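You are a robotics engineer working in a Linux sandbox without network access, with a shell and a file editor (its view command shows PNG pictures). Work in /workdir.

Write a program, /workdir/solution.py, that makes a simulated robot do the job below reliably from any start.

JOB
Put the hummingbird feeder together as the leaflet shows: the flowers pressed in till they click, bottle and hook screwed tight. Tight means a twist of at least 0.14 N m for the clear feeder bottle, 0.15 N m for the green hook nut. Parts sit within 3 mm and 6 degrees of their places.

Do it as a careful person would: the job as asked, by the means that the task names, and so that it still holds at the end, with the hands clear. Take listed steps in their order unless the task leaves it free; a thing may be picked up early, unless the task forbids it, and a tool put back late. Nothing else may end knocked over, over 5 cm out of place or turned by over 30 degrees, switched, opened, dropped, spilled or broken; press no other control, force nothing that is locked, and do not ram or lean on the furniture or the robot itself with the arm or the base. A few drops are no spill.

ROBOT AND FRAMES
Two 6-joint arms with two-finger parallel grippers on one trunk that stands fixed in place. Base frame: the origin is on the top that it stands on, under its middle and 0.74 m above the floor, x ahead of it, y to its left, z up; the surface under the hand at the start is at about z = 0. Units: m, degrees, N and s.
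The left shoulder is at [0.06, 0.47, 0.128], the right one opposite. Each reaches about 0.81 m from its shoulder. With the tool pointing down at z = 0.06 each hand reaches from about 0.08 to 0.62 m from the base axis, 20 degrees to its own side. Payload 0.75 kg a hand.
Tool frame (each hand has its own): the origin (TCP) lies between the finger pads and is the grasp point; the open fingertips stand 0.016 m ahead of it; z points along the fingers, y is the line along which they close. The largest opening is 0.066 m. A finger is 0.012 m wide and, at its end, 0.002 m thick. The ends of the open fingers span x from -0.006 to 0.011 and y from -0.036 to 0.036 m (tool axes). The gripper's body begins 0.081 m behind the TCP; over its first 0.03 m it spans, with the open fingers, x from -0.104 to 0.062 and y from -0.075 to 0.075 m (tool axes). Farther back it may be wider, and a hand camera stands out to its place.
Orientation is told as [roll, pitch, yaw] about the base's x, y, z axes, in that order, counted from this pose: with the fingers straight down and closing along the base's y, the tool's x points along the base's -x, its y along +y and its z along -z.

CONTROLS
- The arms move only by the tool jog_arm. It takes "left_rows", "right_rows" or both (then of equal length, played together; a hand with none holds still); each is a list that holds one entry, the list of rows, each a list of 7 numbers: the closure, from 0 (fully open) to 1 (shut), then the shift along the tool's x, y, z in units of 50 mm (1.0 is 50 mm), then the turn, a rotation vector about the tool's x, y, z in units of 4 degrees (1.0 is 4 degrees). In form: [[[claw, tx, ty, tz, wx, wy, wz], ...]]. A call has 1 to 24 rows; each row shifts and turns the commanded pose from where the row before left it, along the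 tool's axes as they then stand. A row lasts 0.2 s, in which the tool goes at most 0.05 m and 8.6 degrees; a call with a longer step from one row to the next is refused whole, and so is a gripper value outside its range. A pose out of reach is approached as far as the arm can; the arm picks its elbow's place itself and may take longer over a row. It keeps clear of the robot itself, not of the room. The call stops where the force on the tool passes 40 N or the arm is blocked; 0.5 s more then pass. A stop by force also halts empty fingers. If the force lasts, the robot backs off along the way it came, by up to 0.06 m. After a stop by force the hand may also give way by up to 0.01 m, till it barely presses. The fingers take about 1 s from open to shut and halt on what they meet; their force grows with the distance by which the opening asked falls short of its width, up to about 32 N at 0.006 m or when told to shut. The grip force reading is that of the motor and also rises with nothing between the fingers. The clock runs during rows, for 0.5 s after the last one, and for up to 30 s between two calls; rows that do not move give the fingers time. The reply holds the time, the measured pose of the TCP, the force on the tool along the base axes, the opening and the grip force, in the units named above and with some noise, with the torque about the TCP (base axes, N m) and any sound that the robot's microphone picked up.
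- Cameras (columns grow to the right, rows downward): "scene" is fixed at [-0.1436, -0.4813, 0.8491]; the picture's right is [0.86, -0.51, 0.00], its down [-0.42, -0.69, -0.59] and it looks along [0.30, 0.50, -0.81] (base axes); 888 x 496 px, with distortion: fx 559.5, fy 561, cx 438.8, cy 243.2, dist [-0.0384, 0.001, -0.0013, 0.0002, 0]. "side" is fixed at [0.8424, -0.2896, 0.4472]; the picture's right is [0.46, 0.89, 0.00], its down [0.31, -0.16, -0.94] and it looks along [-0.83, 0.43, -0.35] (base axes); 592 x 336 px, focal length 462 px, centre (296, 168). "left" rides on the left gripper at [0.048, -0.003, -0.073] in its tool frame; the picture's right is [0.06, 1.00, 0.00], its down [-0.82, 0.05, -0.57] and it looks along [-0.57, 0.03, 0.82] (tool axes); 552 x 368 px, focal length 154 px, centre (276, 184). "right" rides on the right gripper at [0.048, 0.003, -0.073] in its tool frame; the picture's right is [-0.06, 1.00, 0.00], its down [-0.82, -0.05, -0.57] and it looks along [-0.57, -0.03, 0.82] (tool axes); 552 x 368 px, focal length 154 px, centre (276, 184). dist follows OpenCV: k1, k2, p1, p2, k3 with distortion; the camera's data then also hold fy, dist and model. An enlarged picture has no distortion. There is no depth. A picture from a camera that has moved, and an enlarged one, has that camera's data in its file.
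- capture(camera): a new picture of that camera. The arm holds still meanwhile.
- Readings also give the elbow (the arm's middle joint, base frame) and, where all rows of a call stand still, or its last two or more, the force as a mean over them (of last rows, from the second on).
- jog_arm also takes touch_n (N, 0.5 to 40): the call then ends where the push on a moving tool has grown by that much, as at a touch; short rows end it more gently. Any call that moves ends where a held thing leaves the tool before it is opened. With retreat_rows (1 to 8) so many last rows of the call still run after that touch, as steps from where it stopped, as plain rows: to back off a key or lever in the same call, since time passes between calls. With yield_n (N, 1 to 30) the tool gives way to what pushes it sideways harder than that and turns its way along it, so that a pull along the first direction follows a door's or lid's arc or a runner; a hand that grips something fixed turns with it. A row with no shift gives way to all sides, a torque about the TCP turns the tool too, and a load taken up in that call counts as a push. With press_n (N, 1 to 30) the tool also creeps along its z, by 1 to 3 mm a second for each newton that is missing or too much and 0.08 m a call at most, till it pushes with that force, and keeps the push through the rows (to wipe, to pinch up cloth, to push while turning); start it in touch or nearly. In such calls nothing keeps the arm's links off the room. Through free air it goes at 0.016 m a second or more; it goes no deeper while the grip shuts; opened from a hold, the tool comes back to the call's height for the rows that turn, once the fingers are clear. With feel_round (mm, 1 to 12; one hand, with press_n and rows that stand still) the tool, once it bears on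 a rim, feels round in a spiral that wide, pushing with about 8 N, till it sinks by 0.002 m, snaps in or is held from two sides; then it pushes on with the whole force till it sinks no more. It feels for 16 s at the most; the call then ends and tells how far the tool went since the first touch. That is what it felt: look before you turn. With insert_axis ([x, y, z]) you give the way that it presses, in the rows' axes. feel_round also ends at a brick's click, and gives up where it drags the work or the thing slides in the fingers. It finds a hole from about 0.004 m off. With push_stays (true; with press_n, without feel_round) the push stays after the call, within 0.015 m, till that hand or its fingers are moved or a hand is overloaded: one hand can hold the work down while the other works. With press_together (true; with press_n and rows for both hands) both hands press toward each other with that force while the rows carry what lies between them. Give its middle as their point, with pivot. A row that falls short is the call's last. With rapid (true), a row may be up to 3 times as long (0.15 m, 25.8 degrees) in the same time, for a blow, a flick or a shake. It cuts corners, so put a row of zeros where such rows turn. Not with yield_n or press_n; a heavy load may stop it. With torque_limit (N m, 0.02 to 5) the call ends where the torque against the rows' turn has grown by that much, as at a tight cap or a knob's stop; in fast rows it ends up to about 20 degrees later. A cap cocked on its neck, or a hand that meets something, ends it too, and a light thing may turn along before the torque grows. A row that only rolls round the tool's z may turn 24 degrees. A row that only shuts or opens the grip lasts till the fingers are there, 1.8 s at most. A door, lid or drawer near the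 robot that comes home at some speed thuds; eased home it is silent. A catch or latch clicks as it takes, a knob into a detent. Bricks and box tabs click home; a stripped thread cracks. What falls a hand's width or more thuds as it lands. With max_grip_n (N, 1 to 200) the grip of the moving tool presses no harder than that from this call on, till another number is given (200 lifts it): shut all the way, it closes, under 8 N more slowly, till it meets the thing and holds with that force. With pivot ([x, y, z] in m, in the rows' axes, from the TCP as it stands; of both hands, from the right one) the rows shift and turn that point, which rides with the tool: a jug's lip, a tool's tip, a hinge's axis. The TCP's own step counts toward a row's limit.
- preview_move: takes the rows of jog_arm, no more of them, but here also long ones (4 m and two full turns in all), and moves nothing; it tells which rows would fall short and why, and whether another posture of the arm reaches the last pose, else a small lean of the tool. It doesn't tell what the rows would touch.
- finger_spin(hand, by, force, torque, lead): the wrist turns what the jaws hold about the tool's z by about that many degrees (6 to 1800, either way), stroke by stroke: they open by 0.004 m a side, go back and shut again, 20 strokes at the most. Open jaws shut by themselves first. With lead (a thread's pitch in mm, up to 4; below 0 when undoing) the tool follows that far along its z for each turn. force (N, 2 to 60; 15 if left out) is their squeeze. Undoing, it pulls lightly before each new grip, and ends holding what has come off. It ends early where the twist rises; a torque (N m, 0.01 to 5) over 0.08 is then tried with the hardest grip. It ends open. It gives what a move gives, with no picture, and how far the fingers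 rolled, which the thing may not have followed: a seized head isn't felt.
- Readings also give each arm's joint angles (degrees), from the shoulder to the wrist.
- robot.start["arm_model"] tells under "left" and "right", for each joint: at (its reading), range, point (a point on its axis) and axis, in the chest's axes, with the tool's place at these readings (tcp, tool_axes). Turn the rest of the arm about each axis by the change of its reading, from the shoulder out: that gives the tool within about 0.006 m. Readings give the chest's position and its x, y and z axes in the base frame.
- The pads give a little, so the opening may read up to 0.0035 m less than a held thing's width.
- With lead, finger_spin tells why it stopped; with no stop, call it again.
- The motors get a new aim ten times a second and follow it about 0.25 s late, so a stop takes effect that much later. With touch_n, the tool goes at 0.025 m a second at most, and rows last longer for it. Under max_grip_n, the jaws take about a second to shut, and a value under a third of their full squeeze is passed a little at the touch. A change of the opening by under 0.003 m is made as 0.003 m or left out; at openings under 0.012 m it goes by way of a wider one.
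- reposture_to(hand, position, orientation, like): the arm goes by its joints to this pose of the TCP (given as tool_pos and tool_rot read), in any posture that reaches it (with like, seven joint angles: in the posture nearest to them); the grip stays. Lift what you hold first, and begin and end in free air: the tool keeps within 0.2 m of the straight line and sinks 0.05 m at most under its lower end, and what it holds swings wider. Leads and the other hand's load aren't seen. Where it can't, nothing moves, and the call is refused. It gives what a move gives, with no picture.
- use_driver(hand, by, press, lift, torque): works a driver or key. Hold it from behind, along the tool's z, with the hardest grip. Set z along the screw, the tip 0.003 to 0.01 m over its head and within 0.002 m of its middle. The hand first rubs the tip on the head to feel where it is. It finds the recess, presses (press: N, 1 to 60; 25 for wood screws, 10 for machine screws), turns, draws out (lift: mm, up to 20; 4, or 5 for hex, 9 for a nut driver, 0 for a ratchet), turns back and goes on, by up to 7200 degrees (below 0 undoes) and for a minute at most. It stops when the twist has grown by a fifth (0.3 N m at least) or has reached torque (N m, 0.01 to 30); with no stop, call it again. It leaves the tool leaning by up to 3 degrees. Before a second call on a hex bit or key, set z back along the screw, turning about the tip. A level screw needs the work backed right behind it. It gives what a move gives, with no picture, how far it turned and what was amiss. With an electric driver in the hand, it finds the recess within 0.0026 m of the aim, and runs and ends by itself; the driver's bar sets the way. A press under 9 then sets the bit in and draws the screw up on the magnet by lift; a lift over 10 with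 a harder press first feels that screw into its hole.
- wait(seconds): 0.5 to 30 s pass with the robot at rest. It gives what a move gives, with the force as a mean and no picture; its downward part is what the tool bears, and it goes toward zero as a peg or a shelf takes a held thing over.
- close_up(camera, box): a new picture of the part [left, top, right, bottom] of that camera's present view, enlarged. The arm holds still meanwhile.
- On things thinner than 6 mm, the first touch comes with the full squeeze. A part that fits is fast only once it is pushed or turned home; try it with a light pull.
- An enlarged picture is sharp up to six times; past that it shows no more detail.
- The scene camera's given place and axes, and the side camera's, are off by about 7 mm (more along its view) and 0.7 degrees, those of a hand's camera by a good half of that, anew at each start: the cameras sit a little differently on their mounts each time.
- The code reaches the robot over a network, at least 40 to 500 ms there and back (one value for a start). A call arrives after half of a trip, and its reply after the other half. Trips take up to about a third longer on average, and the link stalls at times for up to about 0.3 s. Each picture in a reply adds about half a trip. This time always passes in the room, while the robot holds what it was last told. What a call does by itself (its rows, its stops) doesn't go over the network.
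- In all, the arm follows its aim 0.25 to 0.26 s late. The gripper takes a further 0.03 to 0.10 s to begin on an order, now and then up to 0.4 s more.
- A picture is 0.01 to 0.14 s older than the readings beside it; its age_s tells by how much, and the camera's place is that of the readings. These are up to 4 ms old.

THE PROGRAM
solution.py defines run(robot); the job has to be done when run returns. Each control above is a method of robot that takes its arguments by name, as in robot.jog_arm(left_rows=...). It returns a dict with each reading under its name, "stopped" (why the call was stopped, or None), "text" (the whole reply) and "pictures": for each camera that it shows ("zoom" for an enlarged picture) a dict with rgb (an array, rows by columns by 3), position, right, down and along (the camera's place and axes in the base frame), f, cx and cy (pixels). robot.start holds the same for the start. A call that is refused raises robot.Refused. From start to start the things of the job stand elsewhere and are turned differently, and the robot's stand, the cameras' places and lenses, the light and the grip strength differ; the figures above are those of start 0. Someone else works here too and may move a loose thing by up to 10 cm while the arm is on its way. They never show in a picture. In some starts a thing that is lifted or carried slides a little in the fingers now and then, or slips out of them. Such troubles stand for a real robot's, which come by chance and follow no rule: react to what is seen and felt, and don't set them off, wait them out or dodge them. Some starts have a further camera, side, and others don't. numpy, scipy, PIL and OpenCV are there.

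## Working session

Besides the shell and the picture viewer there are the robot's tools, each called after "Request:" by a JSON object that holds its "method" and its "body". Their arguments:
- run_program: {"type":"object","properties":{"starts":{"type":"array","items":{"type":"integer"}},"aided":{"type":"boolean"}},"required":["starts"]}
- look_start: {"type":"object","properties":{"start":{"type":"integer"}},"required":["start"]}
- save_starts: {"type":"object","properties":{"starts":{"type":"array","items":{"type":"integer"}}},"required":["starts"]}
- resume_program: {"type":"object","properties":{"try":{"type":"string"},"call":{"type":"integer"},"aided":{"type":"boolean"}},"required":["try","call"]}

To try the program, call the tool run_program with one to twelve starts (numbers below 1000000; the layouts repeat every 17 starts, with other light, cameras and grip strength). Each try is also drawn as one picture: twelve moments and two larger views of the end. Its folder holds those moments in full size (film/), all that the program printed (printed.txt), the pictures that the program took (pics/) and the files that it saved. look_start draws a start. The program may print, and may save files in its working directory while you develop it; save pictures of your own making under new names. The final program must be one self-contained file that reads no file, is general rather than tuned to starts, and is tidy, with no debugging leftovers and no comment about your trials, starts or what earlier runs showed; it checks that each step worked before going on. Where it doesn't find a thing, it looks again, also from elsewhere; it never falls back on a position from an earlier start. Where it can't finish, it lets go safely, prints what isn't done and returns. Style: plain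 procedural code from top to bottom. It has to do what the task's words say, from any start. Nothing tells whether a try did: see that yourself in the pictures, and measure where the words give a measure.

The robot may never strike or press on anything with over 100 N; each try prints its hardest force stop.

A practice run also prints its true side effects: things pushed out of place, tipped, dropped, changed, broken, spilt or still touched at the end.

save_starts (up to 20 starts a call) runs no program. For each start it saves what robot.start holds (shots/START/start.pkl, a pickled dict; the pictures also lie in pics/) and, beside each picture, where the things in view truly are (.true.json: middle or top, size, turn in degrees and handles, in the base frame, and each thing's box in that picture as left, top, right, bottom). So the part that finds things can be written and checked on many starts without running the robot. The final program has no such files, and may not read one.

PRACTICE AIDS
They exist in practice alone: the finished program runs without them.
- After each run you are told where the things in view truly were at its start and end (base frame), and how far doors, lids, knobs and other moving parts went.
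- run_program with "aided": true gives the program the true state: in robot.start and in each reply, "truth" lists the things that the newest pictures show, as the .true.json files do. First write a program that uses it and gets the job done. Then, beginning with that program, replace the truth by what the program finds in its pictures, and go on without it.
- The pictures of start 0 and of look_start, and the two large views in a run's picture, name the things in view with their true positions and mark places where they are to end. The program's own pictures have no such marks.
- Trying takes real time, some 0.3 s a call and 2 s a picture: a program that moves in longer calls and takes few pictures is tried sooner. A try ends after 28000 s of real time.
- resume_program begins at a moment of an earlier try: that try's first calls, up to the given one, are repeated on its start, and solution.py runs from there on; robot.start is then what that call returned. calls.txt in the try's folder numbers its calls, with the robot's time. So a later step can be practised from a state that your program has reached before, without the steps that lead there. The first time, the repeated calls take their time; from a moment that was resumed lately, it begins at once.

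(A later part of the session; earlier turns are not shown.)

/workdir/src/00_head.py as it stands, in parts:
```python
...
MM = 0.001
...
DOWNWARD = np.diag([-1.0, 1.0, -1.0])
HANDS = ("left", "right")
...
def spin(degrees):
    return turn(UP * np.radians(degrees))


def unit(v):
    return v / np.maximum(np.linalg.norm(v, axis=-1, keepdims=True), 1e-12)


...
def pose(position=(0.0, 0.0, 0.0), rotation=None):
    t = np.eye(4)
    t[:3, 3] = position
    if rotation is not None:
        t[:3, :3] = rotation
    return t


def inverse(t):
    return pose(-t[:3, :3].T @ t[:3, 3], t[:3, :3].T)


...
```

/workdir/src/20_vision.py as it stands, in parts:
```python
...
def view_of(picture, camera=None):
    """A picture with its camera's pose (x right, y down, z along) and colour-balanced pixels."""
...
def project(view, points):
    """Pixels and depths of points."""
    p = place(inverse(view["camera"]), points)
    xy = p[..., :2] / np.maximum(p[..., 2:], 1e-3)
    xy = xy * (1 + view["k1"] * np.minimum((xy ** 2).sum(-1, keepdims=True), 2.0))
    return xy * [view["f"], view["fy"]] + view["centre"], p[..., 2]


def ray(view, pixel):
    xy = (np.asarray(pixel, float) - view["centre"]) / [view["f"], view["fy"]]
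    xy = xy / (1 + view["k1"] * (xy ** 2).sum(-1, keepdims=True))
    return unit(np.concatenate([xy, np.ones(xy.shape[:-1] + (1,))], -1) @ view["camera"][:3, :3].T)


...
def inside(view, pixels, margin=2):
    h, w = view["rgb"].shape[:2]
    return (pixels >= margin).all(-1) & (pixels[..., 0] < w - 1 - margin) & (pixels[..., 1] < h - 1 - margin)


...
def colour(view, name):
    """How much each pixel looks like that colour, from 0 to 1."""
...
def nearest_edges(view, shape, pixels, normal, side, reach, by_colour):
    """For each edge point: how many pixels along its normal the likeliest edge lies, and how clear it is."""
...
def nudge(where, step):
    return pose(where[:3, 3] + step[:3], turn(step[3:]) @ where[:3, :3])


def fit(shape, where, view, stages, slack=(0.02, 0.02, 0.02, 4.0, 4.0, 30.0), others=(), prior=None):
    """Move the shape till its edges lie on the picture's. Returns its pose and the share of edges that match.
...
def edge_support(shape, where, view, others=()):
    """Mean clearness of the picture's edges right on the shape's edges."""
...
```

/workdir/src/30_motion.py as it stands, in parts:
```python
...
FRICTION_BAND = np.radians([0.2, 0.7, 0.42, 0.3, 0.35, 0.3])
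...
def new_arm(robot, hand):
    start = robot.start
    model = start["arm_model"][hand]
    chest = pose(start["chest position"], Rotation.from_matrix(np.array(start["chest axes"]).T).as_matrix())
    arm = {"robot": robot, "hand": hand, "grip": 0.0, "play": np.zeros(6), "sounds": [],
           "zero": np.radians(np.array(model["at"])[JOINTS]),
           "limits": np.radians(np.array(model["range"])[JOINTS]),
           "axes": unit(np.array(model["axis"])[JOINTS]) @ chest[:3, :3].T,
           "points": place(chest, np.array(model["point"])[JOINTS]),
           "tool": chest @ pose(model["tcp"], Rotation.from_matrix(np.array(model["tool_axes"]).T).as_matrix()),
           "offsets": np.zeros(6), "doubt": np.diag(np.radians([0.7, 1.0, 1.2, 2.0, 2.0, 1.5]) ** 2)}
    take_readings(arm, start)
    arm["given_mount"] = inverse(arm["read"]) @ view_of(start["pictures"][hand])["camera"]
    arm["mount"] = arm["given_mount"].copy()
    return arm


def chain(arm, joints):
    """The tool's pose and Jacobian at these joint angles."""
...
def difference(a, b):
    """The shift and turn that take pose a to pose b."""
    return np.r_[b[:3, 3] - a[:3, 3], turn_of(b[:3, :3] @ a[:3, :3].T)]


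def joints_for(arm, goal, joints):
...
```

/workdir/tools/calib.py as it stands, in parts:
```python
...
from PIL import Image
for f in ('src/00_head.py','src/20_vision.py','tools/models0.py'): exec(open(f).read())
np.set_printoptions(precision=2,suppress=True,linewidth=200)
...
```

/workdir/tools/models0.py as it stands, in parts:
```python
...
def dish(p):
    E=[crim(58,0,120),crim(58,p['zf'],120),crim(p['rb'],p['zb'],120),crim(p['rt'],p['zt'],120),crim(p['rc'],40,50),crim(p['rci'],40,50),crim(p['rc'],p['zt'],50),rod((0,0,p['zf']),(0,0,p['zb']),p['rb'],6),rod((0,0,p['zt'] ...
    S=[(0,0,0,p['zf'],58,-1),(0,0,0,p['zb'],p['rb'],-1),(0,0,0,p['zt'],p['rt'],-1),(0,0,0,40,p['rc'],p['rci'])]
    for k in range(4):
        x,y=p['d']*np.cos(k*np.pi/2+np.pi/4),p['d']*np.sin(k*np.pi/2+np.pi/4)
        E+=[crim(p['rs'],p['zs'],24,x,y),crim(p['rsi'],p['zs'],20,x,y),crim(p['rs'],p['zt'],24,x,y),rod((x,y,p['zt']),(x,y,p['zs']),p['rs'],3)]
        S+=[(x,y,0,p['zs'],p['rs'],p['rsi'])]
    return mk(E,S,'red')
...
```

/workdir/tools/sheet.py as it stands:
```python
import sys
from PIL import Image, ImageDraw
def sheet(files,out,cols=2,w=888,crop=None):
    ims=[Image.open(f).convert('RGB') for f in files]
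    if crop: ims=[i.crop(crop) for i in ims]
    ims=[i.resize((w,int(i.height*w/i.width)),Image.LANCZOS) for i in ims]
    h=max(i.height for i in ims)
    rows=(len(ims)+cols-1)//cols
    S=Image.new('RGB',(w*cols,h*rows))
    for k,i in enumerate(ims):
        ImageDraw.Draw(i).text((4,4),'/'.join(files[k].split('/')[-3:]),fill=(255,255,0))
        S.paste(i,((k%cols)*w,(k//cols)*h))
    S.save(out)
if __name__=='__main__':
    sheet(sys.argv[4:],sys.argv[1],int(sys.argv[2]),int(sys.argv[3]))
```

```bash
cd /workdir && head -c 1500 runs/007_start2/calls.txt; ls runs/007_start2; cat > tools/an2.py <<'E'
import pickle,numpy as np
exec(open('src/00_head.py').read()); exec(open('src/20_vision.py').read()); exec(open('src/30_motion.py').read())
np.set_printoptions(precision=2,suppress=True,linewidth=200)
class R: pass
for s in (2,14):
    st,LOG,PICS=pickle.load(open(f'runs/007_start{s}/log.pkl','rb'))
    r=R(); r.start=st; a=new_arm(r,'right')
    cmd=pose(a['read'][:3,3],DOWNWARD)
    print('start',s); D=[]
    for tag,h,q,u,g,q2,u2 in LOG:
        if h!='right' or tag=='x': continue
        moving=np.abs(g-q)>1e-4
        wanted=np.where(moving,np.sign(g-q)*FRICTION_BAND,u)
        c0=joints_for(a,cmd,q)
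        cmd=cmd@inverse(chain(a,q+u)[0])@chain(a,g+wanted)[0]
        c1=joints_for(a,cmd,q2)
        D.append((np.degrees(c0-q),np.degrees(c1-c0),np.degrees(c1-q2)))
    for j in (1,2,4):
        print('joint',j,' (u_before, dcmd, u_after)')
        print(' | '.join(f'{d[0][j]:.2f} {d[1][j]:+.2f} {d[2][j]:.2f}' for d in D[:60]))
E
python3 tools/an2.py
```

```text
1 3.0 s jog_arm
2 5.4 s jog_arm
3 7.3 s jog_arm
4 8.1 s jog_arm
5 8.8 s jog_arm
6 9.6 s jog_arm
7 10.4 s jog_arm
8 11.1 s jog_arm
9 11.9 s jog_arm
10 13.1 s jog_arm
11 14.2 s jog_arm
12 15.0 s jog_arm
13 15.8 s jog_arm
14 16.5 s jog_arm
15 17.3 s jog_arm
16 18.0 s jog_arm
17 18.8 s jog_arm
18 20.1 s jog_arm
19 21.3 s jog_arm
20 22.1 s jog_arm
21 22.8 s jog_arm
22 23.6 s jog_arm
23 24.4 s jog_arm
24 25.1 s jog_arm
25 25.9 s jog_arm
26 27.1 s jog_arm
27 27.8 s jog_arm
28 28.7 s jog_arm
29 30.1 s jog_arm
30 30.9 s jog_arm
31 31.8 s jog_arm
32 32.6 s jog_arm
33 33.4 s jog_arm
34 34.1 s jog_arm
35 34.9 s jog_arm
36 35.7 s jog_arm
37 36.8 s jog_arm
38 37.7 s jog_arm
39 38.5 s jog_arm
40 39.4 s jog_arm
41 40.1 s jog_arm
42 40.9 s jog_arm
43 41.7 s jog_arm
44 42.4 s jog_arm
45 43.9 s jog_arm
46 44.6 s jog_arm
47 45.4 s jog_arm
48 46.2 s jog_arm
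49 46.9 s jog_arm
50 47.7 s jog_arm
51 48.5 s jog_arm
52 49.2 s jog_arm
53 50.4 s jog_arm
54 51.1 s jog_arm
55 51.9 s jog_arm
56 53.3 s jog_arm
57 54.0 s jog_arm
58 54.8 s jog_arm
59 55.6 s jog_arm
60 56.3 s jog_arm
61 57.1 s jog_arm
62 58.1 s jog_arm
63 59.0 s jog_arm
64 59.8 s jog_arm
65 60.6 s jog_arm
66 61.5 s jog_arm
67 62.3 s jog_arm
68 63.1 s jog_arm
69 63.8 s jog_arm
70 65.2 s jog_arm
71 67.0 s jog_arm
72 67.8 s jog_arm
73 68.5 s jog_arm
74 69.3 s jog_arm
75 70.0 s jog_arm
76 70.8 s jog_arm
77 71.6 s jog_arm
78 72.7 s jog_arm
79 73.5 s jog_arm
80 74.4 s jog_arm
81 75.3 s jog_arm
82 76.0 s jog_arm
83 76.8 s jog_arm
84 78.2 s jog_arm
85 calls.txt
film
film.png
log.pkl
pics
printed.txt
solution.py
start 2
joint 1  (u_before, dcmd, u_after)
-0.48 +19.18 0.02 | 0.02 +6.98 0.20 | 0.20 -1.66 -1.45 | -1.45 -0.23 -1.43 | -1.43 -0.02 -1.28 | -1.28 +1.65 0.25 | 0.25 +0.02 0.29 | 0.29 -1.83 -1.35 | -1.35 +1.98 0.27 | 0.27 +1.11 0.47 | 0.47 +0.35 0.39 | 0.39 +0.12 0.12 | 0.12 -0.00 0.07 | 0.07 +0.00 0.02 | 0.02 +0.00 0.06 | 0.06 -0.00 0.11 | 0.11 +0.32 0.17 | 0.17 -2.40 -1.59 | -1.59 -0.26 -1.64 | -1.64 -0.01 -1.56 | -1.56 +0.00 -1.50 | -1.50 +0.02 -1.50 | -1.50 -0.00 -1.36 | -1.36 +0.00 -1.27 | -1.27 +1.62 0.24 | 0.24 -3.53 -1.42 | -1.42 +0.00 -1.33 | -1.33 +1.56 0.25 | 0.25 +1.27 0.25 | 0.25 +0.33 0.18 | 0.18 +0.00 0.06 | 0.06 -0.00 0.08 | 0.08 +0.00 0.05 | 0.05 -0.00 0.05 | 0.05 +0.00 0.08 | 0.08 +0.59 0.19 | 0.19 -3.64 -1.24 | -1.24 -0.37 -1.28 | -1.28 -0.07 -1.21 | -1.21 -0.00 -1.10 | -1.10 +1.38 0.28 | 0.28 +0.02 0.20 | 0.20 -0.00 0.17 | 0.17 +0.26 0.35 | 0.35 +0.91 0.62 | 0.62 +0.21 0.26 | 0.26 +0.13 0.17 | 0.17 -1.48 -1.20 | -1.20 -0.00 -1.15 | -1.15 +0.00 -1.16 | -1.16 +0.00 -1.15 | -1.15 +1.85 0.33 | 0.33 +0.21 0.21 | 0.21 -1.53 -1.31 | -1.31 +1.79 0.27 | 0.27 -1.79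 -1.48 | -1.48 +0.00 -1.38 | -1.38 -0.00 -1.22 | -1.22 +1.68 0.34 | 0.34 -0.00 0.25
joint 2  (u_before, dcmd, u_after)
0.59 -25.40 -0.05 | -0.05 +20.42 0.69 | 0.69 +0.70 0.36 | 0.36 +0.00 0.17 | 0.17 -1.24 -0.45 | -0.45 -0.07 -0.17 | -0.17 +1.15 -0.08 | -0.08 +0.05 -0.18 | -0.18 -0.05 -0.17 | -0.17 -4.30 -0.82 | -0.82 -0.02 -0.52 | -0.52 -0.00 -0.17 | -0.17 +0.00 -0.02 | -0.02 -0.00 0.05 | 0.05 -0.00 -0.06 | -0.06 +0.00 -0.14 | -0.14 +0.96 0.68 | 0.68 +0.56 0.68 | 0.68 +0.01 0.63 | 0.63 -0.94 -0.22 | -0.22 +0.00 -0.19 | -0.19 +1.08 0.74 | 0.74 +0.00 0.36 | 0.36 -0.00 0.16 | 0.16 -0.04 0.12 | 0.12 +3.05 0.31 | 0.31 -0.00 0.19 | 0.19 +0.49 0.29 | 0.29 -3.17 -0.43 | -0.43 -0.02 -0.21 | -0.21 -0.00 -0.01 | -0.01 +0.00 -0.04 | -0.04 -0.00 -0.01 | -0.01 +0.00 -0.03 | -0.03 +0.00 -0.09 | -0.09 -0.02 -0.03 | -0.03 +3.21 0.01 | 0.01 +0.01 -0.10 | -0.10 +0.00 -0.08 | -0.08 +0.00 -0.20 | -0.20 -0.05 -0.25 | -0.25 -0.00 -0.17 | -0.17 -0.00 -0.26 | -0.26 +0.57 0.34 | 0.34 -3.40 -1.07 | -1.07 -0.01 -0.28 | -0.28 -0.00 -0.29 | -0.29 +0.07 -0.16 | -0.16 -0.00 -0.22 | -0.22 +0.00 -0.16 | -0.16 -0.00 -0.07 | -0.07 -0.03 -0.18 | -0.18 -0.54 -0.38 | -0.38 +0.02 -0.05 | -0.05 +1.14 0.25 | 0.25 -1.15 -0.51 | -0.51 -0.00 -0.19 | -0.19 +0.00 -0.11 | -0.11 -0.08 -0.17 | -0.17 +0.00 -0.15
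joint 4  (u_before, dcmd, u_after)
-0.81 +6.23 -0.76 | -0.76 -28.09 -1.37 | -1.37 -0.04 -0.67 | -0.67 +0.97 -0.41 | -0.41 -0.01 -0.60 | -0.60 -0.66 -1.01 | -1.01 +0.01 -0.47 | -0.47 -0.37 -0.62 | -0.62 +0.03 -0.85 | -0.85 +2.78 -0.31 | -0.31 -0.90 -0.82 | -0.82 +1.20 -0.75 | -0.75 -0.88 -1.07 | -1.07 +1.24 -0.23 | -0.23 +0.18 -0.70 | -0.70 -1.24 -1.03 | -1.03 -0.64 -1.23 | -1.23 -0.13 -0.94 | -0.94 +1.09 -0.46 | -0.46 -0.01 -0.85 | -0.85 -1.03 -1.16 | -1.16 +0.00 -1.06 | -1.06 +0.83 -0.91 | -0.91 -1.65 -0.76 | -0.76 +0.02 -0.64 | -0.64 -0.16 -0.73 | -0.73 -0.00 -0.58 | -0.58 -0.78 -0.82 | -0.82 +1.84 -0.56 | -0.56 -0.98 -1.14 | -1.14 +1.05 -0.88 | -0.88 -0.84 -1.07 | -1.07 +1.16 -0.51 | -0.51 +0.00 -0.54 | -0.54 -0.83 -0.92 | -0.92 +0.01 -0.64 | -0.64 -0.92 -0.79 | -0.79 -0.55 -0.54 | -0.54 -0.01 -0.55 | -0.55 +0.83 -0.23 | -0.23 -1.17 -0.73 | -0.73 +0.01 -0.66 | -0.66 +0.92 -0.67 | -0.67 -1.34 -0.94 | -0.94 +2.78 -0.10 | -0.10 -1.03 -0.95 | -0.95 +1.62 -0.65 | -0.65 -1.24 -0.55 | -0.55 +1.64 -0.08 | -0.08 -1.01 -0.95 | -0.95 -0.02 -0.90 | -0.90 +0.01 -0.62 | -0.62 -0.17 -0.68 | -0.68 -0.13 -0.94 | -0.94 -0.43 -0.83 | -0.83 +0.79 -0.54 | -0.54 -0.96 -0.82 | -0.82 +1.44 -0.55 | -0.55 -1.02 -1.00 | -1.00 +0.97 -0.31
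start 14
joint 1  (u_before, dcmd, u_after)
-0.50 +18.39 -0.11 | -0.11 +6.70 0.45 | 0.45 -0.00 0.31 | 0.31 -1.48 -1.16 | -1.16 -0.01 -1.13 | -1.13 +0.01 -1.10 | -1.10 +1.67 0.57 | 0.57 -1.72 -1.31 | -1.31 +2.20 0.07 | 0.07 +0.41 0.25 | 0.25 +0.18 0.38 | 0.38 +0.12 0.48 | 0.48 +0.04 0.22 | 0.22 +0.12 0.32 | 0.32 +0.01 0.12 | 0.12 -1.73 -1.60 | -1.60 +1.93 0.28 | 0.28 -2.15 -1.55 | -1.55 -0.17 -1.65 | -1.65 +0.00 -1.63 | -1.63 -0.01 -1.35 | -1.35 +0.00 -1.35 | -1.35 -0.00 -1.28 | -1.28 +0.00 -1.25 | -1.25 +1.75 0.20 | 0.20 -3.53 -1.59 | -1.59 +1.58 0.06 | 0.06 -0.12 -0.17 | -0.17 -1.58 -1.47 | -1.47 +1.47 -0.23 | -0.23 +0.32 0.11 | 0.11 +0.84 0.34 | 0.34 +0.39 0.25 | 0.25 +0.16 0.27 | 0.27 +0.00 0.04 | 0.04 +0.63 0.28 | 0.28 -3.67 -1.54 | -1.54 -0.35 -1.50 | -1.50 +0.00 -1.21 | -1.21 -0.00 -1.13 | -1.13 +1.40 0.25 | 0.25 +0.92 0.33 | 0.33 +0.48 0.24 | 0.24 +0.00 0.18 | 0.18 -0.00 0.16 | 0.16 +0.57 0.17 | 0.17 -1.59 -1.34 | -1.34 -0.04 -1.31 | -1.31 -0.00 -1.22 | -1.22 +1.64 0.30 | 0.30 +0.07 0.25 | 0.25 +0.00 -0.03 | -0.03 +0.35 0.08 | 0.08 -2.15 -1.80 | -1.80 -0.03 -1.61 | -1.61 -0.11 -1.68 | -1.68 -0.02 -1.58 | -1.58 -0.00 -1.46 | -1.46 +0.00 -1.44 | -1.44 +0.00 -1.35
joint 2  (u_before, dcmd, u_after)
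0.62 -18.99 0.05 | 0.05 +20.79 -0.08 | -0.08 +0.00 -0.10 | -0.10 +0.06 -0.08 | -0.08 -1.03 -0.52 | -0.52 +1.12 0.44 | 0.44 -0.07 -0.09 | -0.09 +0.08 -0.02 | -0.02 -0.07 0.01 | 0.01 -4.08 -0.71 | -0.71 -0.01 -0.57 | -0.57 -0.01 -0.55 | -0.55 -0.00 -0.43 | -0.43 -0.01 -0.46 | -0.46 +0.73 -0.04 | -0.04 +0.08 0.02 | 0.02 +0.47 0.36 | 0.36 +0.07 0.38 | 0.38 +0.01 0.44 | 0.44 -0.00 0.43 | 0.43 +0.00 0.14 | 0.14 -0.00 0.13 | 0.13 +0.00 0.08 | 0.08 -0.00 -0.04 | -0.04 -0.05 -0.09 | -0.09 +2.98 0.79 | 0.79 -0.05 0.53 | 0.53 +0.01 0.26 | 0.26 +0.03 0.27 | 0.27 -0.07 0.28 | 0.28 +0.63 0.32 | 0.32 -2.79 -0.66 | -0.66 -0.01 -0.27 | -0.27 -0.00 -0.30 | -0.30 -0.00 -0.10 | -0.10 -0.02 -0.06 | -0.06 +3.03 0.55 | 0.55 +0.00 0.36 | 0.36 -0.00 0.14 | 0.14 +0.00 0.05 | 0.05 +0.75 -0.17 | -0.17 -3.91 -0.70 | -0.70 -0.02 -0.45 | -0.45 +0.00 -0.35 | -0.35 +0.00 -0.36 | -0.36 -0.02 -0.26 | -0.26 -0.33 -0.56 | -0.56 +0.00 -0.37 | -0.37 +0.00 -0.22 | -0.22 -0.07 -0.21 | -0.21 -0.00 -0.25 | -0.25 -0.00 -0.02 | -0.02 +0.88 0.44 | 0.44 +0.48 0.80 | 0.80 +0.00 0.67 | 0.67 +0.01 0.67 | 0.67 +0.00 0.60 | 0.60 +0.00 0.46 | 0.46 -0.00 0.31 | 0.31 +0.00 0.20
joint 4  (u_before, dcmd, u_after)
-0.82 +0.61 -0.66 | -0.66 -28.03 -0.95 | -0.95 -0.20 -0.77 | -0.77 +0.77 -0.42 | -0.42 -0.00 -0.48 | -0.48 +0.01 -0.57 | -0.57 +0.03 -0.50 | -0.50 -1.04 -0.73 | -0.73 +0.04 -0.79 | -0.79 +2.94 -0.31 | -0.31 +0.00 -0.40 | -0.40 +0.00 -0.41 | -0.41 +0.00 -0.45 | -0.45 +0.00 -0.41 | -0.41 +0.00 -0.39 | -0.39 -0.90 -0.87 | -0.87 -0.66 -0.75 | -0.75 +1.60 -0.52 | -0.52 -1.19 -1.27 | -1.27 +0.00 -1.06 | -1.06 +0.78 -0.23 | -0.23 -0.00 -0.37 | -0.37 -1.06 -0.68 | -0.68 +1.15 0.02 | 0.02 +0.03 -0.34 | -0.34 -1.98 -1.19 | -1.19 +1.36 -0.63 | -0.63 -1.10 -0.74 | -0.74 +0.94 -0.66 | -0.66 -1.29 -1.30 | -1.30 -0.64 -0.76 | -0.76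 +2.02 -0.22 | -0.22 -1.04 -0.92 | -0.92 +1.17 -0.29 | -0.29 -0.80 -1.18 | -1.18 +0.01 -0.53 | -0.53 -0.13 -0.68 | -0.68 -0.05 -0.79 | -0.79 -0.36 -0.67 | -0.67 -0.30 -0.61 | -0.61 -0.66 -0.39 | -0.39 +2.90 -0.37 | -0.37 -1.00 -0.78 | -0.78 +1.30 -0.19 | -0.19 -0.00 -0.21 | -0.21 +0.01 -0.49 | -0.49 -1.56 -0.79 | -0.79 +0.90 -0.47 | -0.47 -0.83 -1.02 | -1.02 +0.97 -0.43 | -0.43 +0.00 -0.35 | -0.35 +0.00 -0.65 | -0.65 -1.23 -1.00 | -1.00 +0.67 -0.69 | -0.69 -0.00 -0.91 | -0.91 -0.80 -1.38 | -1.38 +0.00 -0.90 | -0.90 +0.97 -0.35 | -0.35 -0.91 -1.04 | -1.04 -0.20 -0.78
```

```bash
cd /workdir
python3 - <<'E'
import pickle,numpy as np
from PIL import Image
ims=[]
for s in (2,14):
    st,LOG,PICS=pickle.load(open(f'runs/007_start{s}/log.pkl','rb'))
    for i,(tag,h,w,p,rd) in enumerate(PICS):
        Image.fromarray(p['rgb']).save(f'pics/d/t{s}_{i:02d}.png')
        if tag=='tips': print(s,i,h,w,p['rgb'].shape,p['f'],p['cx'],p['cy'])
E
python3 tools/sheet.py pics/a.png 3 552 pics/d/t2_05.png pics/d/t2_06.png pics/d/t2_07.png pics/d/t14_13.png pics/d/t14_14.png pics/d/t14_15.png pics/d/t2_00.png pics/d/t14_02.png runs/007_start2/pics/000_right.png
```

```text
2 5 right 0.0659 (368, 552, 3) 533.2 276.0 249.6
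2 6 right 0.0441 (368, 552, 3) 533.2 276.0 249.6
2 7 right 0.0218 (368, 552, 3) 533.2 276.0 249.6
2 13 left 0.0659 (368, 552, 3) 533.2 276.0 249.6
2 14 left 0.0441 (368, 552, 3) 533.2 276.0 249.6
2 15 left 0.0218 (368, 552, 3) 533.2 276.0 249.6
14 5 right 0.0659 (368, 552, 3) 533.2 276.0 249.6
14 6 right 0.044 (368, 552, 3) 533.2 276.0 249.6
14 7 right 0.0221 (368, 552, 3) 533.2 276.0 249.6
14 13 left 0.0659 (368, 552, 3) 533.2 276.0 249.6
14 14 left 0.044 (368, 552, 3) 533.2 276.0 249.6
14 15 left 0.0221 (368, 552, 3) 533.2 276.0 249.6
```

View /workdir/pics/a.png

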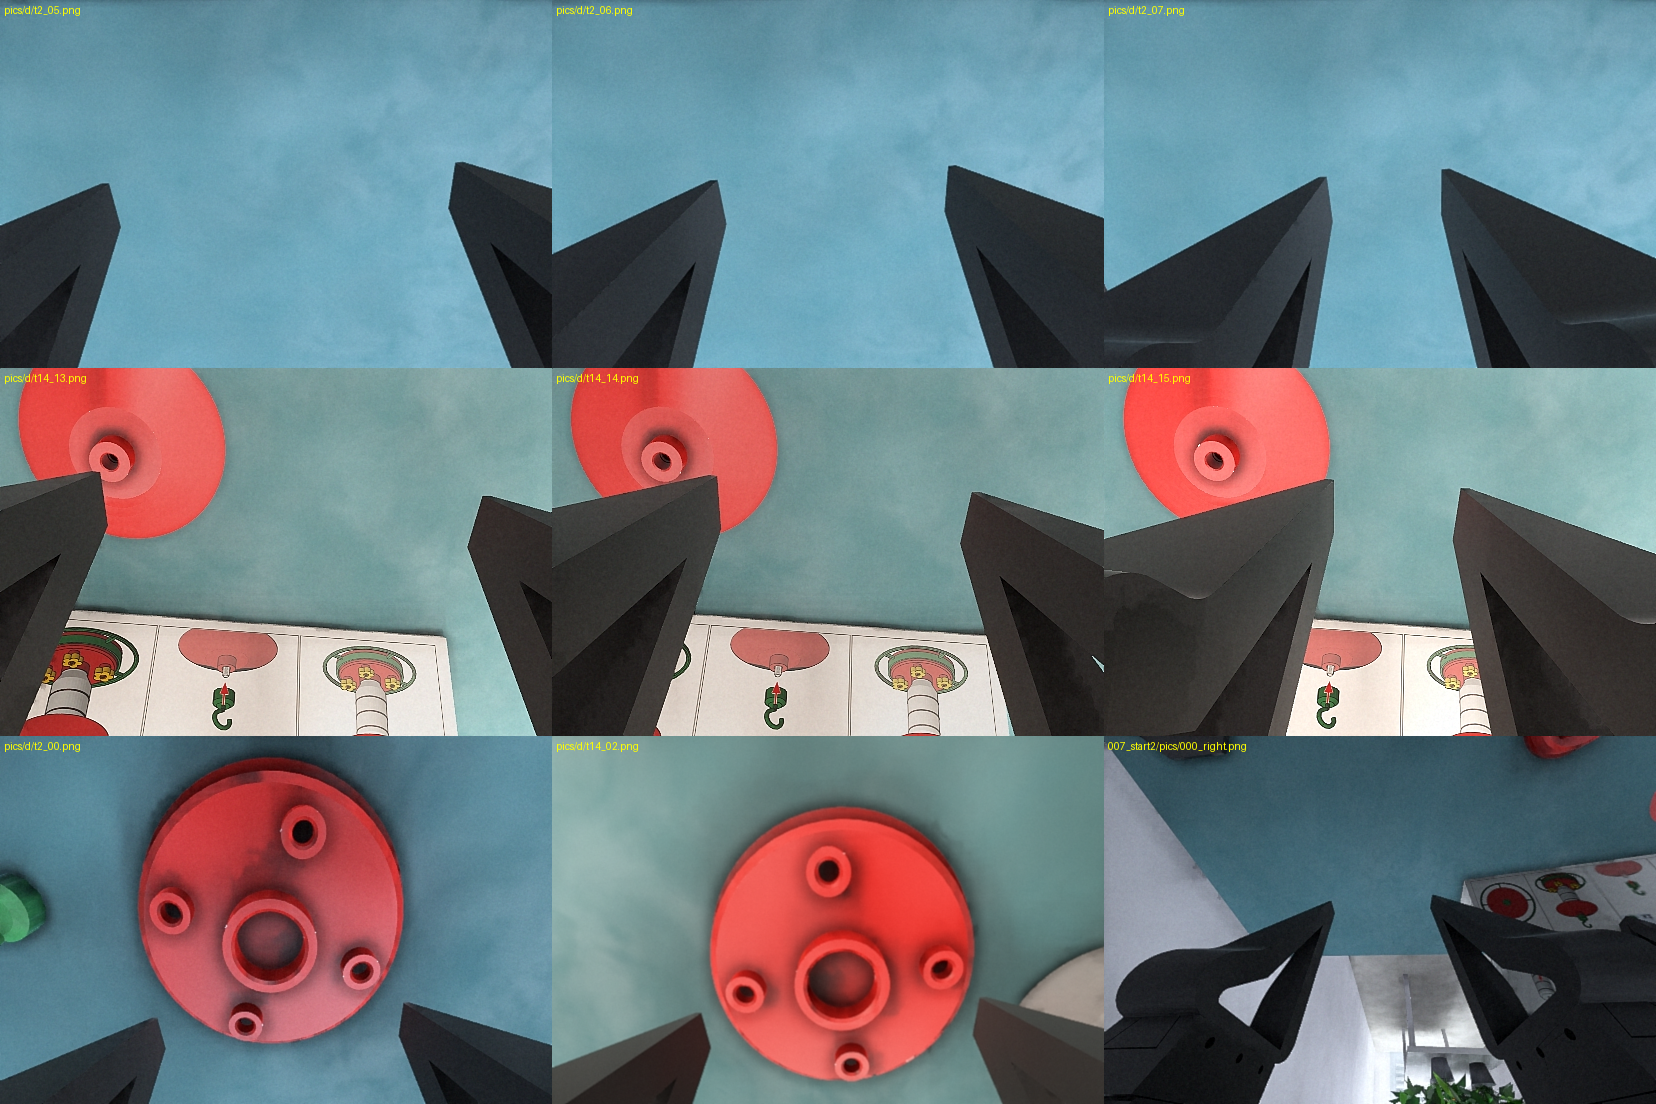

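```bash
cd /workdir && cat > tools/handeye.py <<'E'
import pickle,json,numpy as np
from scipy.optimize import least_squares
for f in ('src/00_head.py','src/20_vision.py','src/30_motion.py','tools/models0.py'): exec(open(f).read())
np.set_printoptions(precision=2,suppress=True,linewidth=200)
D=dish(dict(zf=6,rb=54,zb=23,rt=51,zt=26,rc=18,rci=14.65,d=39,rs=7.5,rsi=4.7,zs=35))
class R: pass
OUT={}
for s in (2,14):
    st,LOG,PICS=pickle.load(open(f'runs/007_start{s}/log.pkl','rb'))
    t=[t for t in st['truth'] if 'dish' in t['name']][0]
    if s==2: print(t)
    r=R(); r.start=st
    Dw=pose([t['centre'][0],t['centre'][1],0],spin(t['turn'][2] if 'turn' in t else t['rpy'][2]))
    for h in HANDS:
        a=new_arm(r,h); obs=[]
        for tag,hh,w,p,rd in PICS:
            if tag!='dish' or hh!=h: continue
            v=view_of(p,rd@a['given_mount'])
            W,sh=fit(D,Dw,v,[(0.025,True),(0.01,True),(0.004,True)],slack=(.03,.03,.02,4,4,1))
            best=max((edge_support(D,W@pose(rotation=spin(k)),v),k) for k in range(-10,11,2))
            W,sh=fit(D,W@pose(rotation=spin(best[1])),v,[(0.004,False),(0.002,False),(0.001,False),(0.001,False)])
            q=joints_for(a,rd,a['joints'] if not obs else obs[-1][0])
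            obs.append((q,inverse(v['camera'])@W,sh))
        def res(x):
            M=nudge(a['given_mount'],x[:6]); out=[x[:3]/0.005,x[3:6]/0.008,x[6:]/0.04]
            for q,C,sh in obs:
                d=difference(chain(a,q+x[6:])[0]@M@C,Dw); out.append(d/np.r_[[3e-4]*3,[.003]*3])
            return np.concatenate(out)
        o=least_squares(res,np.zeros(12))
        print(s,h,'share',np.array([x[2] for x in obs]),'mount',o.x[:3]*1000,np.degrees(o.x[3:6]),'offs',np.degrees(o.x[6:]))
        print((o.fun[12:].reshape(-1,6)*np.r_[[.3]*3,[.17]*3]))
        OUT[s,h]=nudge(a['given_mount'],o.x[:6])
pickle.dump(OUT,open('tools/mounts.pkl','wb'))
E
python3 tools/handeye.py
```

```text
{'name': 'red feeder dish', 'centre': [0.147, 0.049, 0.02], 'size': [0.116, 0.116, 0.04], 'yaw': -66.0, 'tilt': 0, 'foot_top_z': [0.0, 0.04]}Traceback (most recent call last):
  File "/workdir/tools/handeye.py", line 13, in <module>
    Dw=pose([t['centre'][0],t['centre'][1],0],spin(t['turn'][2] if 'turn' in t else t['rpy'][2]))
                                                                                    ~^^^^^^^
KeyError: 'rpy'
```

```bash
cd /workdir && sed -i "s/spin(t\['turn'\]\[2\] if 'turn' in t else t\['rpy'\]\[2\])/spin(t['yaw'])/" tools/handeye.py && python3 tools/handeye.py
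```

```text
{'name': 'red feeder dish', 'centre': [0.147, 0.049, 0.02], 'size': [0.116, 0.116, 0.04], 'yaw': -66.0, 'tilt': 0, 'foot_top_z': [0.0, 0.04]}
2 left share [0.96 0.89 0.86 0.93 0.95] mount [-4.45  2.64 -0.46] [ 0.14  0.23 -0.2 ] offs [ 1.48  0.66 -0.85 -3.81 -0.37  4.48]
[[ 0.22 -0.16  0.09 -0.04 -0.05  0.05]
 [-0.04 -0.03 -0.11  0.07 -0.01  0.06]
 [ 0.1   0.09 -0.13  0.03 -0.    0.04]
 [-0.19  0.13 -0.03  0.    0.01  0.01]
 [-0.11 -0.04  0.18 -0.04 -0.   -0.12]]
2 right share [0.91 0.88 0.86 0.84 0.93] mount [ 6.24 -0.94 -2.46] [0.1  0.27 0.06] offs [ 0.58  0.88 -1.34 -2.4   1.05  1.22]
[[ 0.06 -0.05 -0.13 -0.06  0.04 -0.03]
 [-0.02  0.02  0.06  0.05 -0.06  0.05]
 [-0.   -0.03  0.   -0.06  0.02 -0.03]
 [-0.05  0.05  0.04  0.02 -0.01 -0.05]
 [ 0.02  0.03  0.04  0.01  0.01  0.05]]
14 left share [0.93 0.85 0.86 0.91 0.94] mount [-5.95 -2.12 -1.83] [0.41 0.08 0.06] offs [-1.52  0.58  0.07  0.3   2.23 -1.01]
[[ 0.11  0.17 -0.45  0.07  0.01 -0.02]
 [ 0.04 -0.06  0.26  0.03  0.05 -0.04]
 [-0.07  0.02  0.02 -0.03  0.01 -0.01]
 [ 0.03 -0.1   0.1  -0.04 -0.07  0.01]
 [-0.11 -0.03  0.07 -0.02  0.02  0.05]]
14 right share [0.86 0.82 0.83 0.82 0.87] mount [ 0.52 -2.37  1.69] [ 0.51  0.52 -0.16] offs [ 0.19  0.62  0.45 -2.32  0.67 -4.52]
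[[-0.08  0.1  -0.29  0.01  0.09 -0.04]
 [ 0.24  0.1  -0.    0.08 -0.07 -0.05]
 [-0.02 -0.11  0.06 -0.04 -0.02 -0.  ]
 [ 0.01 -0.1   0.14  0.03  0.   -0.05]
 [-0.14  0.01  0.09 -0.08  0.    0.18]]
```

```bash
cd /workdir && cat > tools/fingers.py <<'E'
import pickle,json,numpy as np
from scipy.optimize import least_squares
for f in ('src/00_head.py','src/20_vision.py','src/30_motion.py','tools/models0.py'): exec(open(f).read())
np.set_printoptions(precision=2,suppress=True,linewidth=200)
M=pickle.load(open('tools/mounts.pkl','rb'))
def lines(p,w):
    a,b,k,kk,m,t,g=p; L=[]
    for s in (1,-1):
        y=w*500+g
        L+=[((-a,s*y,16),(b,s*y,16),(1.5,1)),((b,s*y,16),(b+k*30,s*y,-14),(2,1)),((-a,s*(y+t),16),(-a-kk*25,s*(y+t+m*25),-9),(2,1))]
    P=[];T=[]
    for A,B,_ in L:
        A,B=np.array(A),np.array(B)
        for u in np.linspace(.12,.88,10): P.append((A+(B-A)*u)*MM); T.append(unit(B-A))
    return np.array(P),np.array(T)
data=[]
for s in (2,14):
    st,LOG,PICS=pickle.load(open(f'runs/007_start{s}/log.pkl','rb'))
    for tag,h,w,p,rd in PICS:
        if tag=='tips': data.append(((s,h),w,p))
keys=list(M); x=np.r_[5.3,5.3,.4,.4,.55,1.5,0,np.zeros(24)]
def geom(x,key,w,p,v):
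    i=keys.index(key); v['camera']=nudge(M[key],x[7+6*i:13+6*i]); P,T=lines(x[:7],w)
    px=project(v,P)[0]; tg=unit(project(v,P+T*1e-4)[0]-px); return px,np.stack([-tg[:,1],tg[:,0]],1)
V=[view_of(p,np.eye(4)) for _,_,p in data]
for reach in (25,20,12,6,4,3,3):
    obs=[]
    for (key,w,p),v in zip(data,V):
        px,n=geom(x,key,w,p,v); gap,clear=nearest_edges(v,None,px,n,None,np.full(len(px),float(reach)),False); clear*=inside(v,px)
        obs.append((px+n*gap[:,None],n,clear))
    def res(x):
        out=[((x[7:].reshape(4,6))/[2e-4,2e-4,3e-3,.002,.002,.005]).ravel(),(x[:7]-[5.3,5.3,.4,.4,.55,1.5,0])/[3,3,.3,.05,.3,1,1]]
        for (key,w,p),v,(q,n,c) in zip(data,V,obs): out.append(((geom(x,key,w,p,v)[0]-q)*n).sum(1)*c)
        return np.concatenate(out)
    o=least_squares(res,x,loss='cauchy',f_scale=max(1,reach/5),x_scale=np.r_[[1]*7,[1e-3]*24]); x=o.x
    print(reach,x[:7],np.median(np.abs(o.fun[31:])))
print(x[7:].reshape(4,6)*[1000,1000,1000,57,57,57])
ims=[]
for (key,w,p),v in list(zip(data,V))[::2]:
    im=p['rgb'].copy()
    for q in geom(x,key,w,p,v)[0]: cv2.circle(im,(int(q[0]+.5),int(q[1]+.5)),1,(255,255,0),-1)
    ims.append(im)
cv2.imwrite('pics/a.png',np.vstack([np.hstack(ims[:3]),np.hstack(ims[3:6])])[...,::-1])
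E
python3 tools/fingers.py
```

```text
25 [ 6.51  8.49  0.33  0.05  0.31  1.73 -0.02] 1.96059974040227
20 [ 9.12  8.43  0.32 -0.09  0.26  2.41  0.22] 1.8473997141786782
12 [12.36  8.44  0.32 -0.24  0.09  5.43  0.28] 1.3778987335876816
6 [12.15  8.55  0.32 -0.25  0.07  5.8   0.13] 0.5910715894636074
4 [10.95  8.67  0.32 -0.18  0.1   5.3   0.03] 0.2881544304631588
3 [10.47  8.67  0.32 -0.16  0.11  5.07  0.01] 0.20688632718709404
3 [10.03  8.68  0.33 -0.14  0.12  4.85 -0.01] 0.17637876214096493
[[ 0.03  0.04  0.61  0.11 -0.   -0.2 ]
 [-0.01 -1.62 -0.22 -0.09  0.07 -1.55]
 [-0.01 -0.02  2.66  0.09 -0.07 -0.54]
 [-3.72  0.03  3.45 -0.04  2.69  0.25]]
```

View /workdir/pics/a.png

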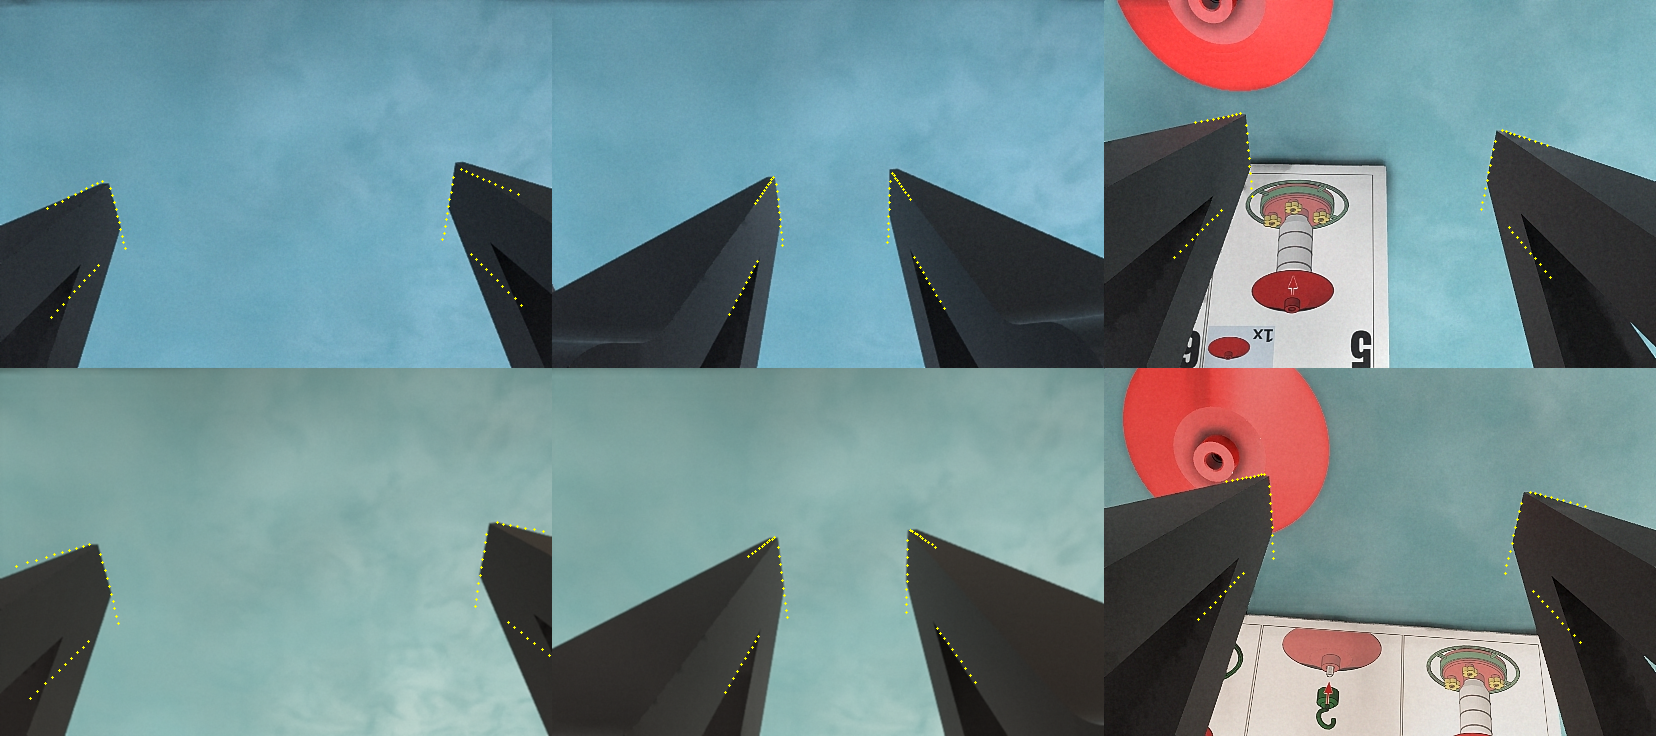

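```bash
cd /workdir && cat > /tmp/f2.py <<'E'
import pickle,json,numpy as np
for f in ('src/00_head.py','src/20_vision.py','src/30_motion.py','tools/models0.py'): exec(open(f).read())
np.set_printoptions(precision=2,suppress=True,linewidth=200)
M=pickle.load(open('tools/mounts.pkl','rb'))
for s in (2,14):
    st,LOG,PICS=pickle.load(open(f'runs/007_start{s}/log.pkl','rb'))
    for tag,h,w,p,rd in PICS:
        if tag!='tips' or w<0.06: continue
        v=view_of(p,M[s,h]); m=(colour(v,'dark')>.5).astype(np.uint8)
        m=(v['rgb'].max(-1)<85).astype(np.uint8)
        for c in cv2.findContours(m,cv2.RETR_EXTERNAL,cv2.CHAIN_APPROX_NONE)[0]:
            if cv2.contourArea(c)<3000: continue
            pts=cv2.approxPolyDP(c,1.5,True)[:,0].astype(float)
            sgn=1 if pts[:,0].mean()>276 else -1
            d=ray(v,pts); e=v['camera'][:3,3]; P=e+d*((sgn*w/2-e[1])/d[:,1:2])
            print(s,h,sgn,[(tuple(int(k) for k in q),tuple(float(round(k*1000,1)) for k in x[[0,2]])) for q,x in zip(pts,P) if 5<q[0]<546])
E
python3 /tmp/f2.py
```

```text
2 right -1 [((107, 184), (8.5, 15.4)), ((101, 184), (10.0, 12.5)), ((76, 367), (-6.6, -17.2)), ((119, 228), (-1.5, 15.4))]
2 right 1 [((457, 163), (9.1, 14.7)), ((449, 208), (-1.0, 15.6)), ((512, 367), (-6.2, -21.3)), ((465, 163), (11.1, 10.6))]
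2 left 1 [((455, 135), (8.4, 14.6)), ((442, 180), (-0.7, 15.0)), ((442, 187), (-1.7, 14.1)), ((502, 367), (-8.6, -24.0)), ((481, 141), (12.1, 3.4)), ((472, 143), (10.4, 6.5)), ((465, 136), (10.1, 10.1))]
2 left -1 [((277, 164), (516.4, -1058.2)), ((86, 158), (-0.8, 16.0)), ((83, 153), (0.7, 14.9)), ((77, 112), (8.3, 15.1)), ((71, 110), (9.6, 12.4)), ((62, 212), (-3.6, 1.3)), ((86, 163), (-1.7, 15.6))]
14 right -1 [((96, 177), (8.1, 10.1)), ((81, 180), (10.7, 4.0)), ((64, 366), (-6.9, -18.9)), ((110, 225), (-1.8, 10.4))]
14 right 1 [((490, 156), (8.6, 9.7)), ((480, 207), (-1.2, 9.9)), ((498, 155), (10.2, 6.6))]
14 left 1 [((483, 128), (8.2, 13.3)), ((468, 181), (-1.9, 13.0)), ((537, 367), (-9.4, -25.6)), ((491, 128), (9.5, 10.2))]
14 left -1 [((18, 367), (-8.0, -30.8)), ((41, 313), (-6.7, -22.6)), ((46, 309), (-7.3, -21.1)), ((43, 307), (-6.4, -21.8)), ((58, 276), (-6.0, -15.7)), ((91, 276), (-15.1, -4.0)), ((107, 282), (-22.0, 3.0)), ((116, 292), (-27.8, 7.1)), ((114, 306), (-29.5, 4.8)), ((117, 309), (-31.5, 6.2)), ((110, 311), (-28.5, 2.2)), ((106, 315), (-27.4, -0.2)), ((100, 313), (-24.4, -2.9)), ((91, 316), (-21.4, -7.0)), ((91, 319), (-21.9, -7.3)), ((115, 313), (-31.3, 4.7)), ((129, 305), (-37.4, 14.2)), ((135, 298), (-39.7, 19.2)), ((137, 285), (-38.0, 22.0)), ((133, 278), (-34.0, 19.6)), ((123, 270), (-27.0, 13.3)), ((97, 261), (-14.7, -0.2)), ((65, 260), (-5.5, -12.5)), ((65, 254), (-4.7, -12.1)), ((72, 241), (-4.6, -8.8)), ((353, 260), (136.2, -205.9)), ((315, 255), (200.7, -298.2)), ((254, 253), (-1412.6, 1962.6)), ((197, 246), (-95.5, 120.9)), ((150, 245), (-37.4, 37.5)), ((119, 239), (-19.2, 13.3)), ((78, 237), (-5.6, -6.4)), ((76, 230), (-4.1, -6.6)), ((106, 157), (-0.8, 12.1)), ((99, 106), (8.6, 12.1)), ((91, 104), (10.3, 8.3)), ((84, 106), (11.2, 5.0)),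 ((79, 111), (11.3, 2.5)), ((75, 109), (12.2, 1.0)), ((56, 110), (14.6, -5.9)), ((41, 114), (15.9, -10.7)), ((35, 113), (16.6, -12.3))]
```

```bash
cd /workdir && python3 - <<'E'
s=open('tools/fingers.py').read()
s=s.replace("((b,s*y,16),(b+k*30,s*y,-14),(2,1)),((-a,s*(y+t),16),(-a-kk*25,s*(y+t+m*25),-9),(2,1))","((-a,s*y,16),(-a-k*30,s*y,-14),(2,1)),((b,s*(y+t),16),(b+kk*25,s*(y+t+m*25),-9),(2,1))")
s=s.replace("5.3,5.3,.4,.4,.55,1.5,0","1.5,8.5,.15,.15,.3,1.5,0").replace("(25,20,12,6,4,3,3)","(25,20,12,6,4,3,3,3)")
open('tools/fingers.py','w').write(s)
E
python3 tools/fingers.py
```

```text
25 [2.3  8.27 0.14 0.19 0.43 0.29 0.38] 0.5518654779228229
20 [2.4  8.16 0.14 0.2  0.44 0.25 0.42] 0.5146965324574907
12 [2.16 8.25 0.14 0.2  0.44 0.5  0.3 ] 0.4620785281969335
6 [1.77 8.38 0.15 0.2  0.45 0.96 0.12] 0.282007889032161
4 [1.63 8.44 0.16 0.2  0.45 1.11 0.05] 0.191583667674934
3 [1.51 8.48 0.16 0.19 0.45 1.2  0.01] 0.17809256944219456
3 [1.48 8.48 0.17 0.19 0.45 1.2  0.  ] 0.16699217163022845
3 [ 1.46  8.48  0.17  0.19  0.45  1.21 -0.  ] 0.1708258024928401
[[ 0.04 -0.02  0.5   0.04  0.   -0.12]
 [-0.13  0.03 -0.13 -0.07 -0.01  0.22]
 [-0.05  0.03  2.54 -0.01 -0.01 -0.21]
 [ 0.17  0.04  5.43 -0.05  0.01  0.27]]
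```

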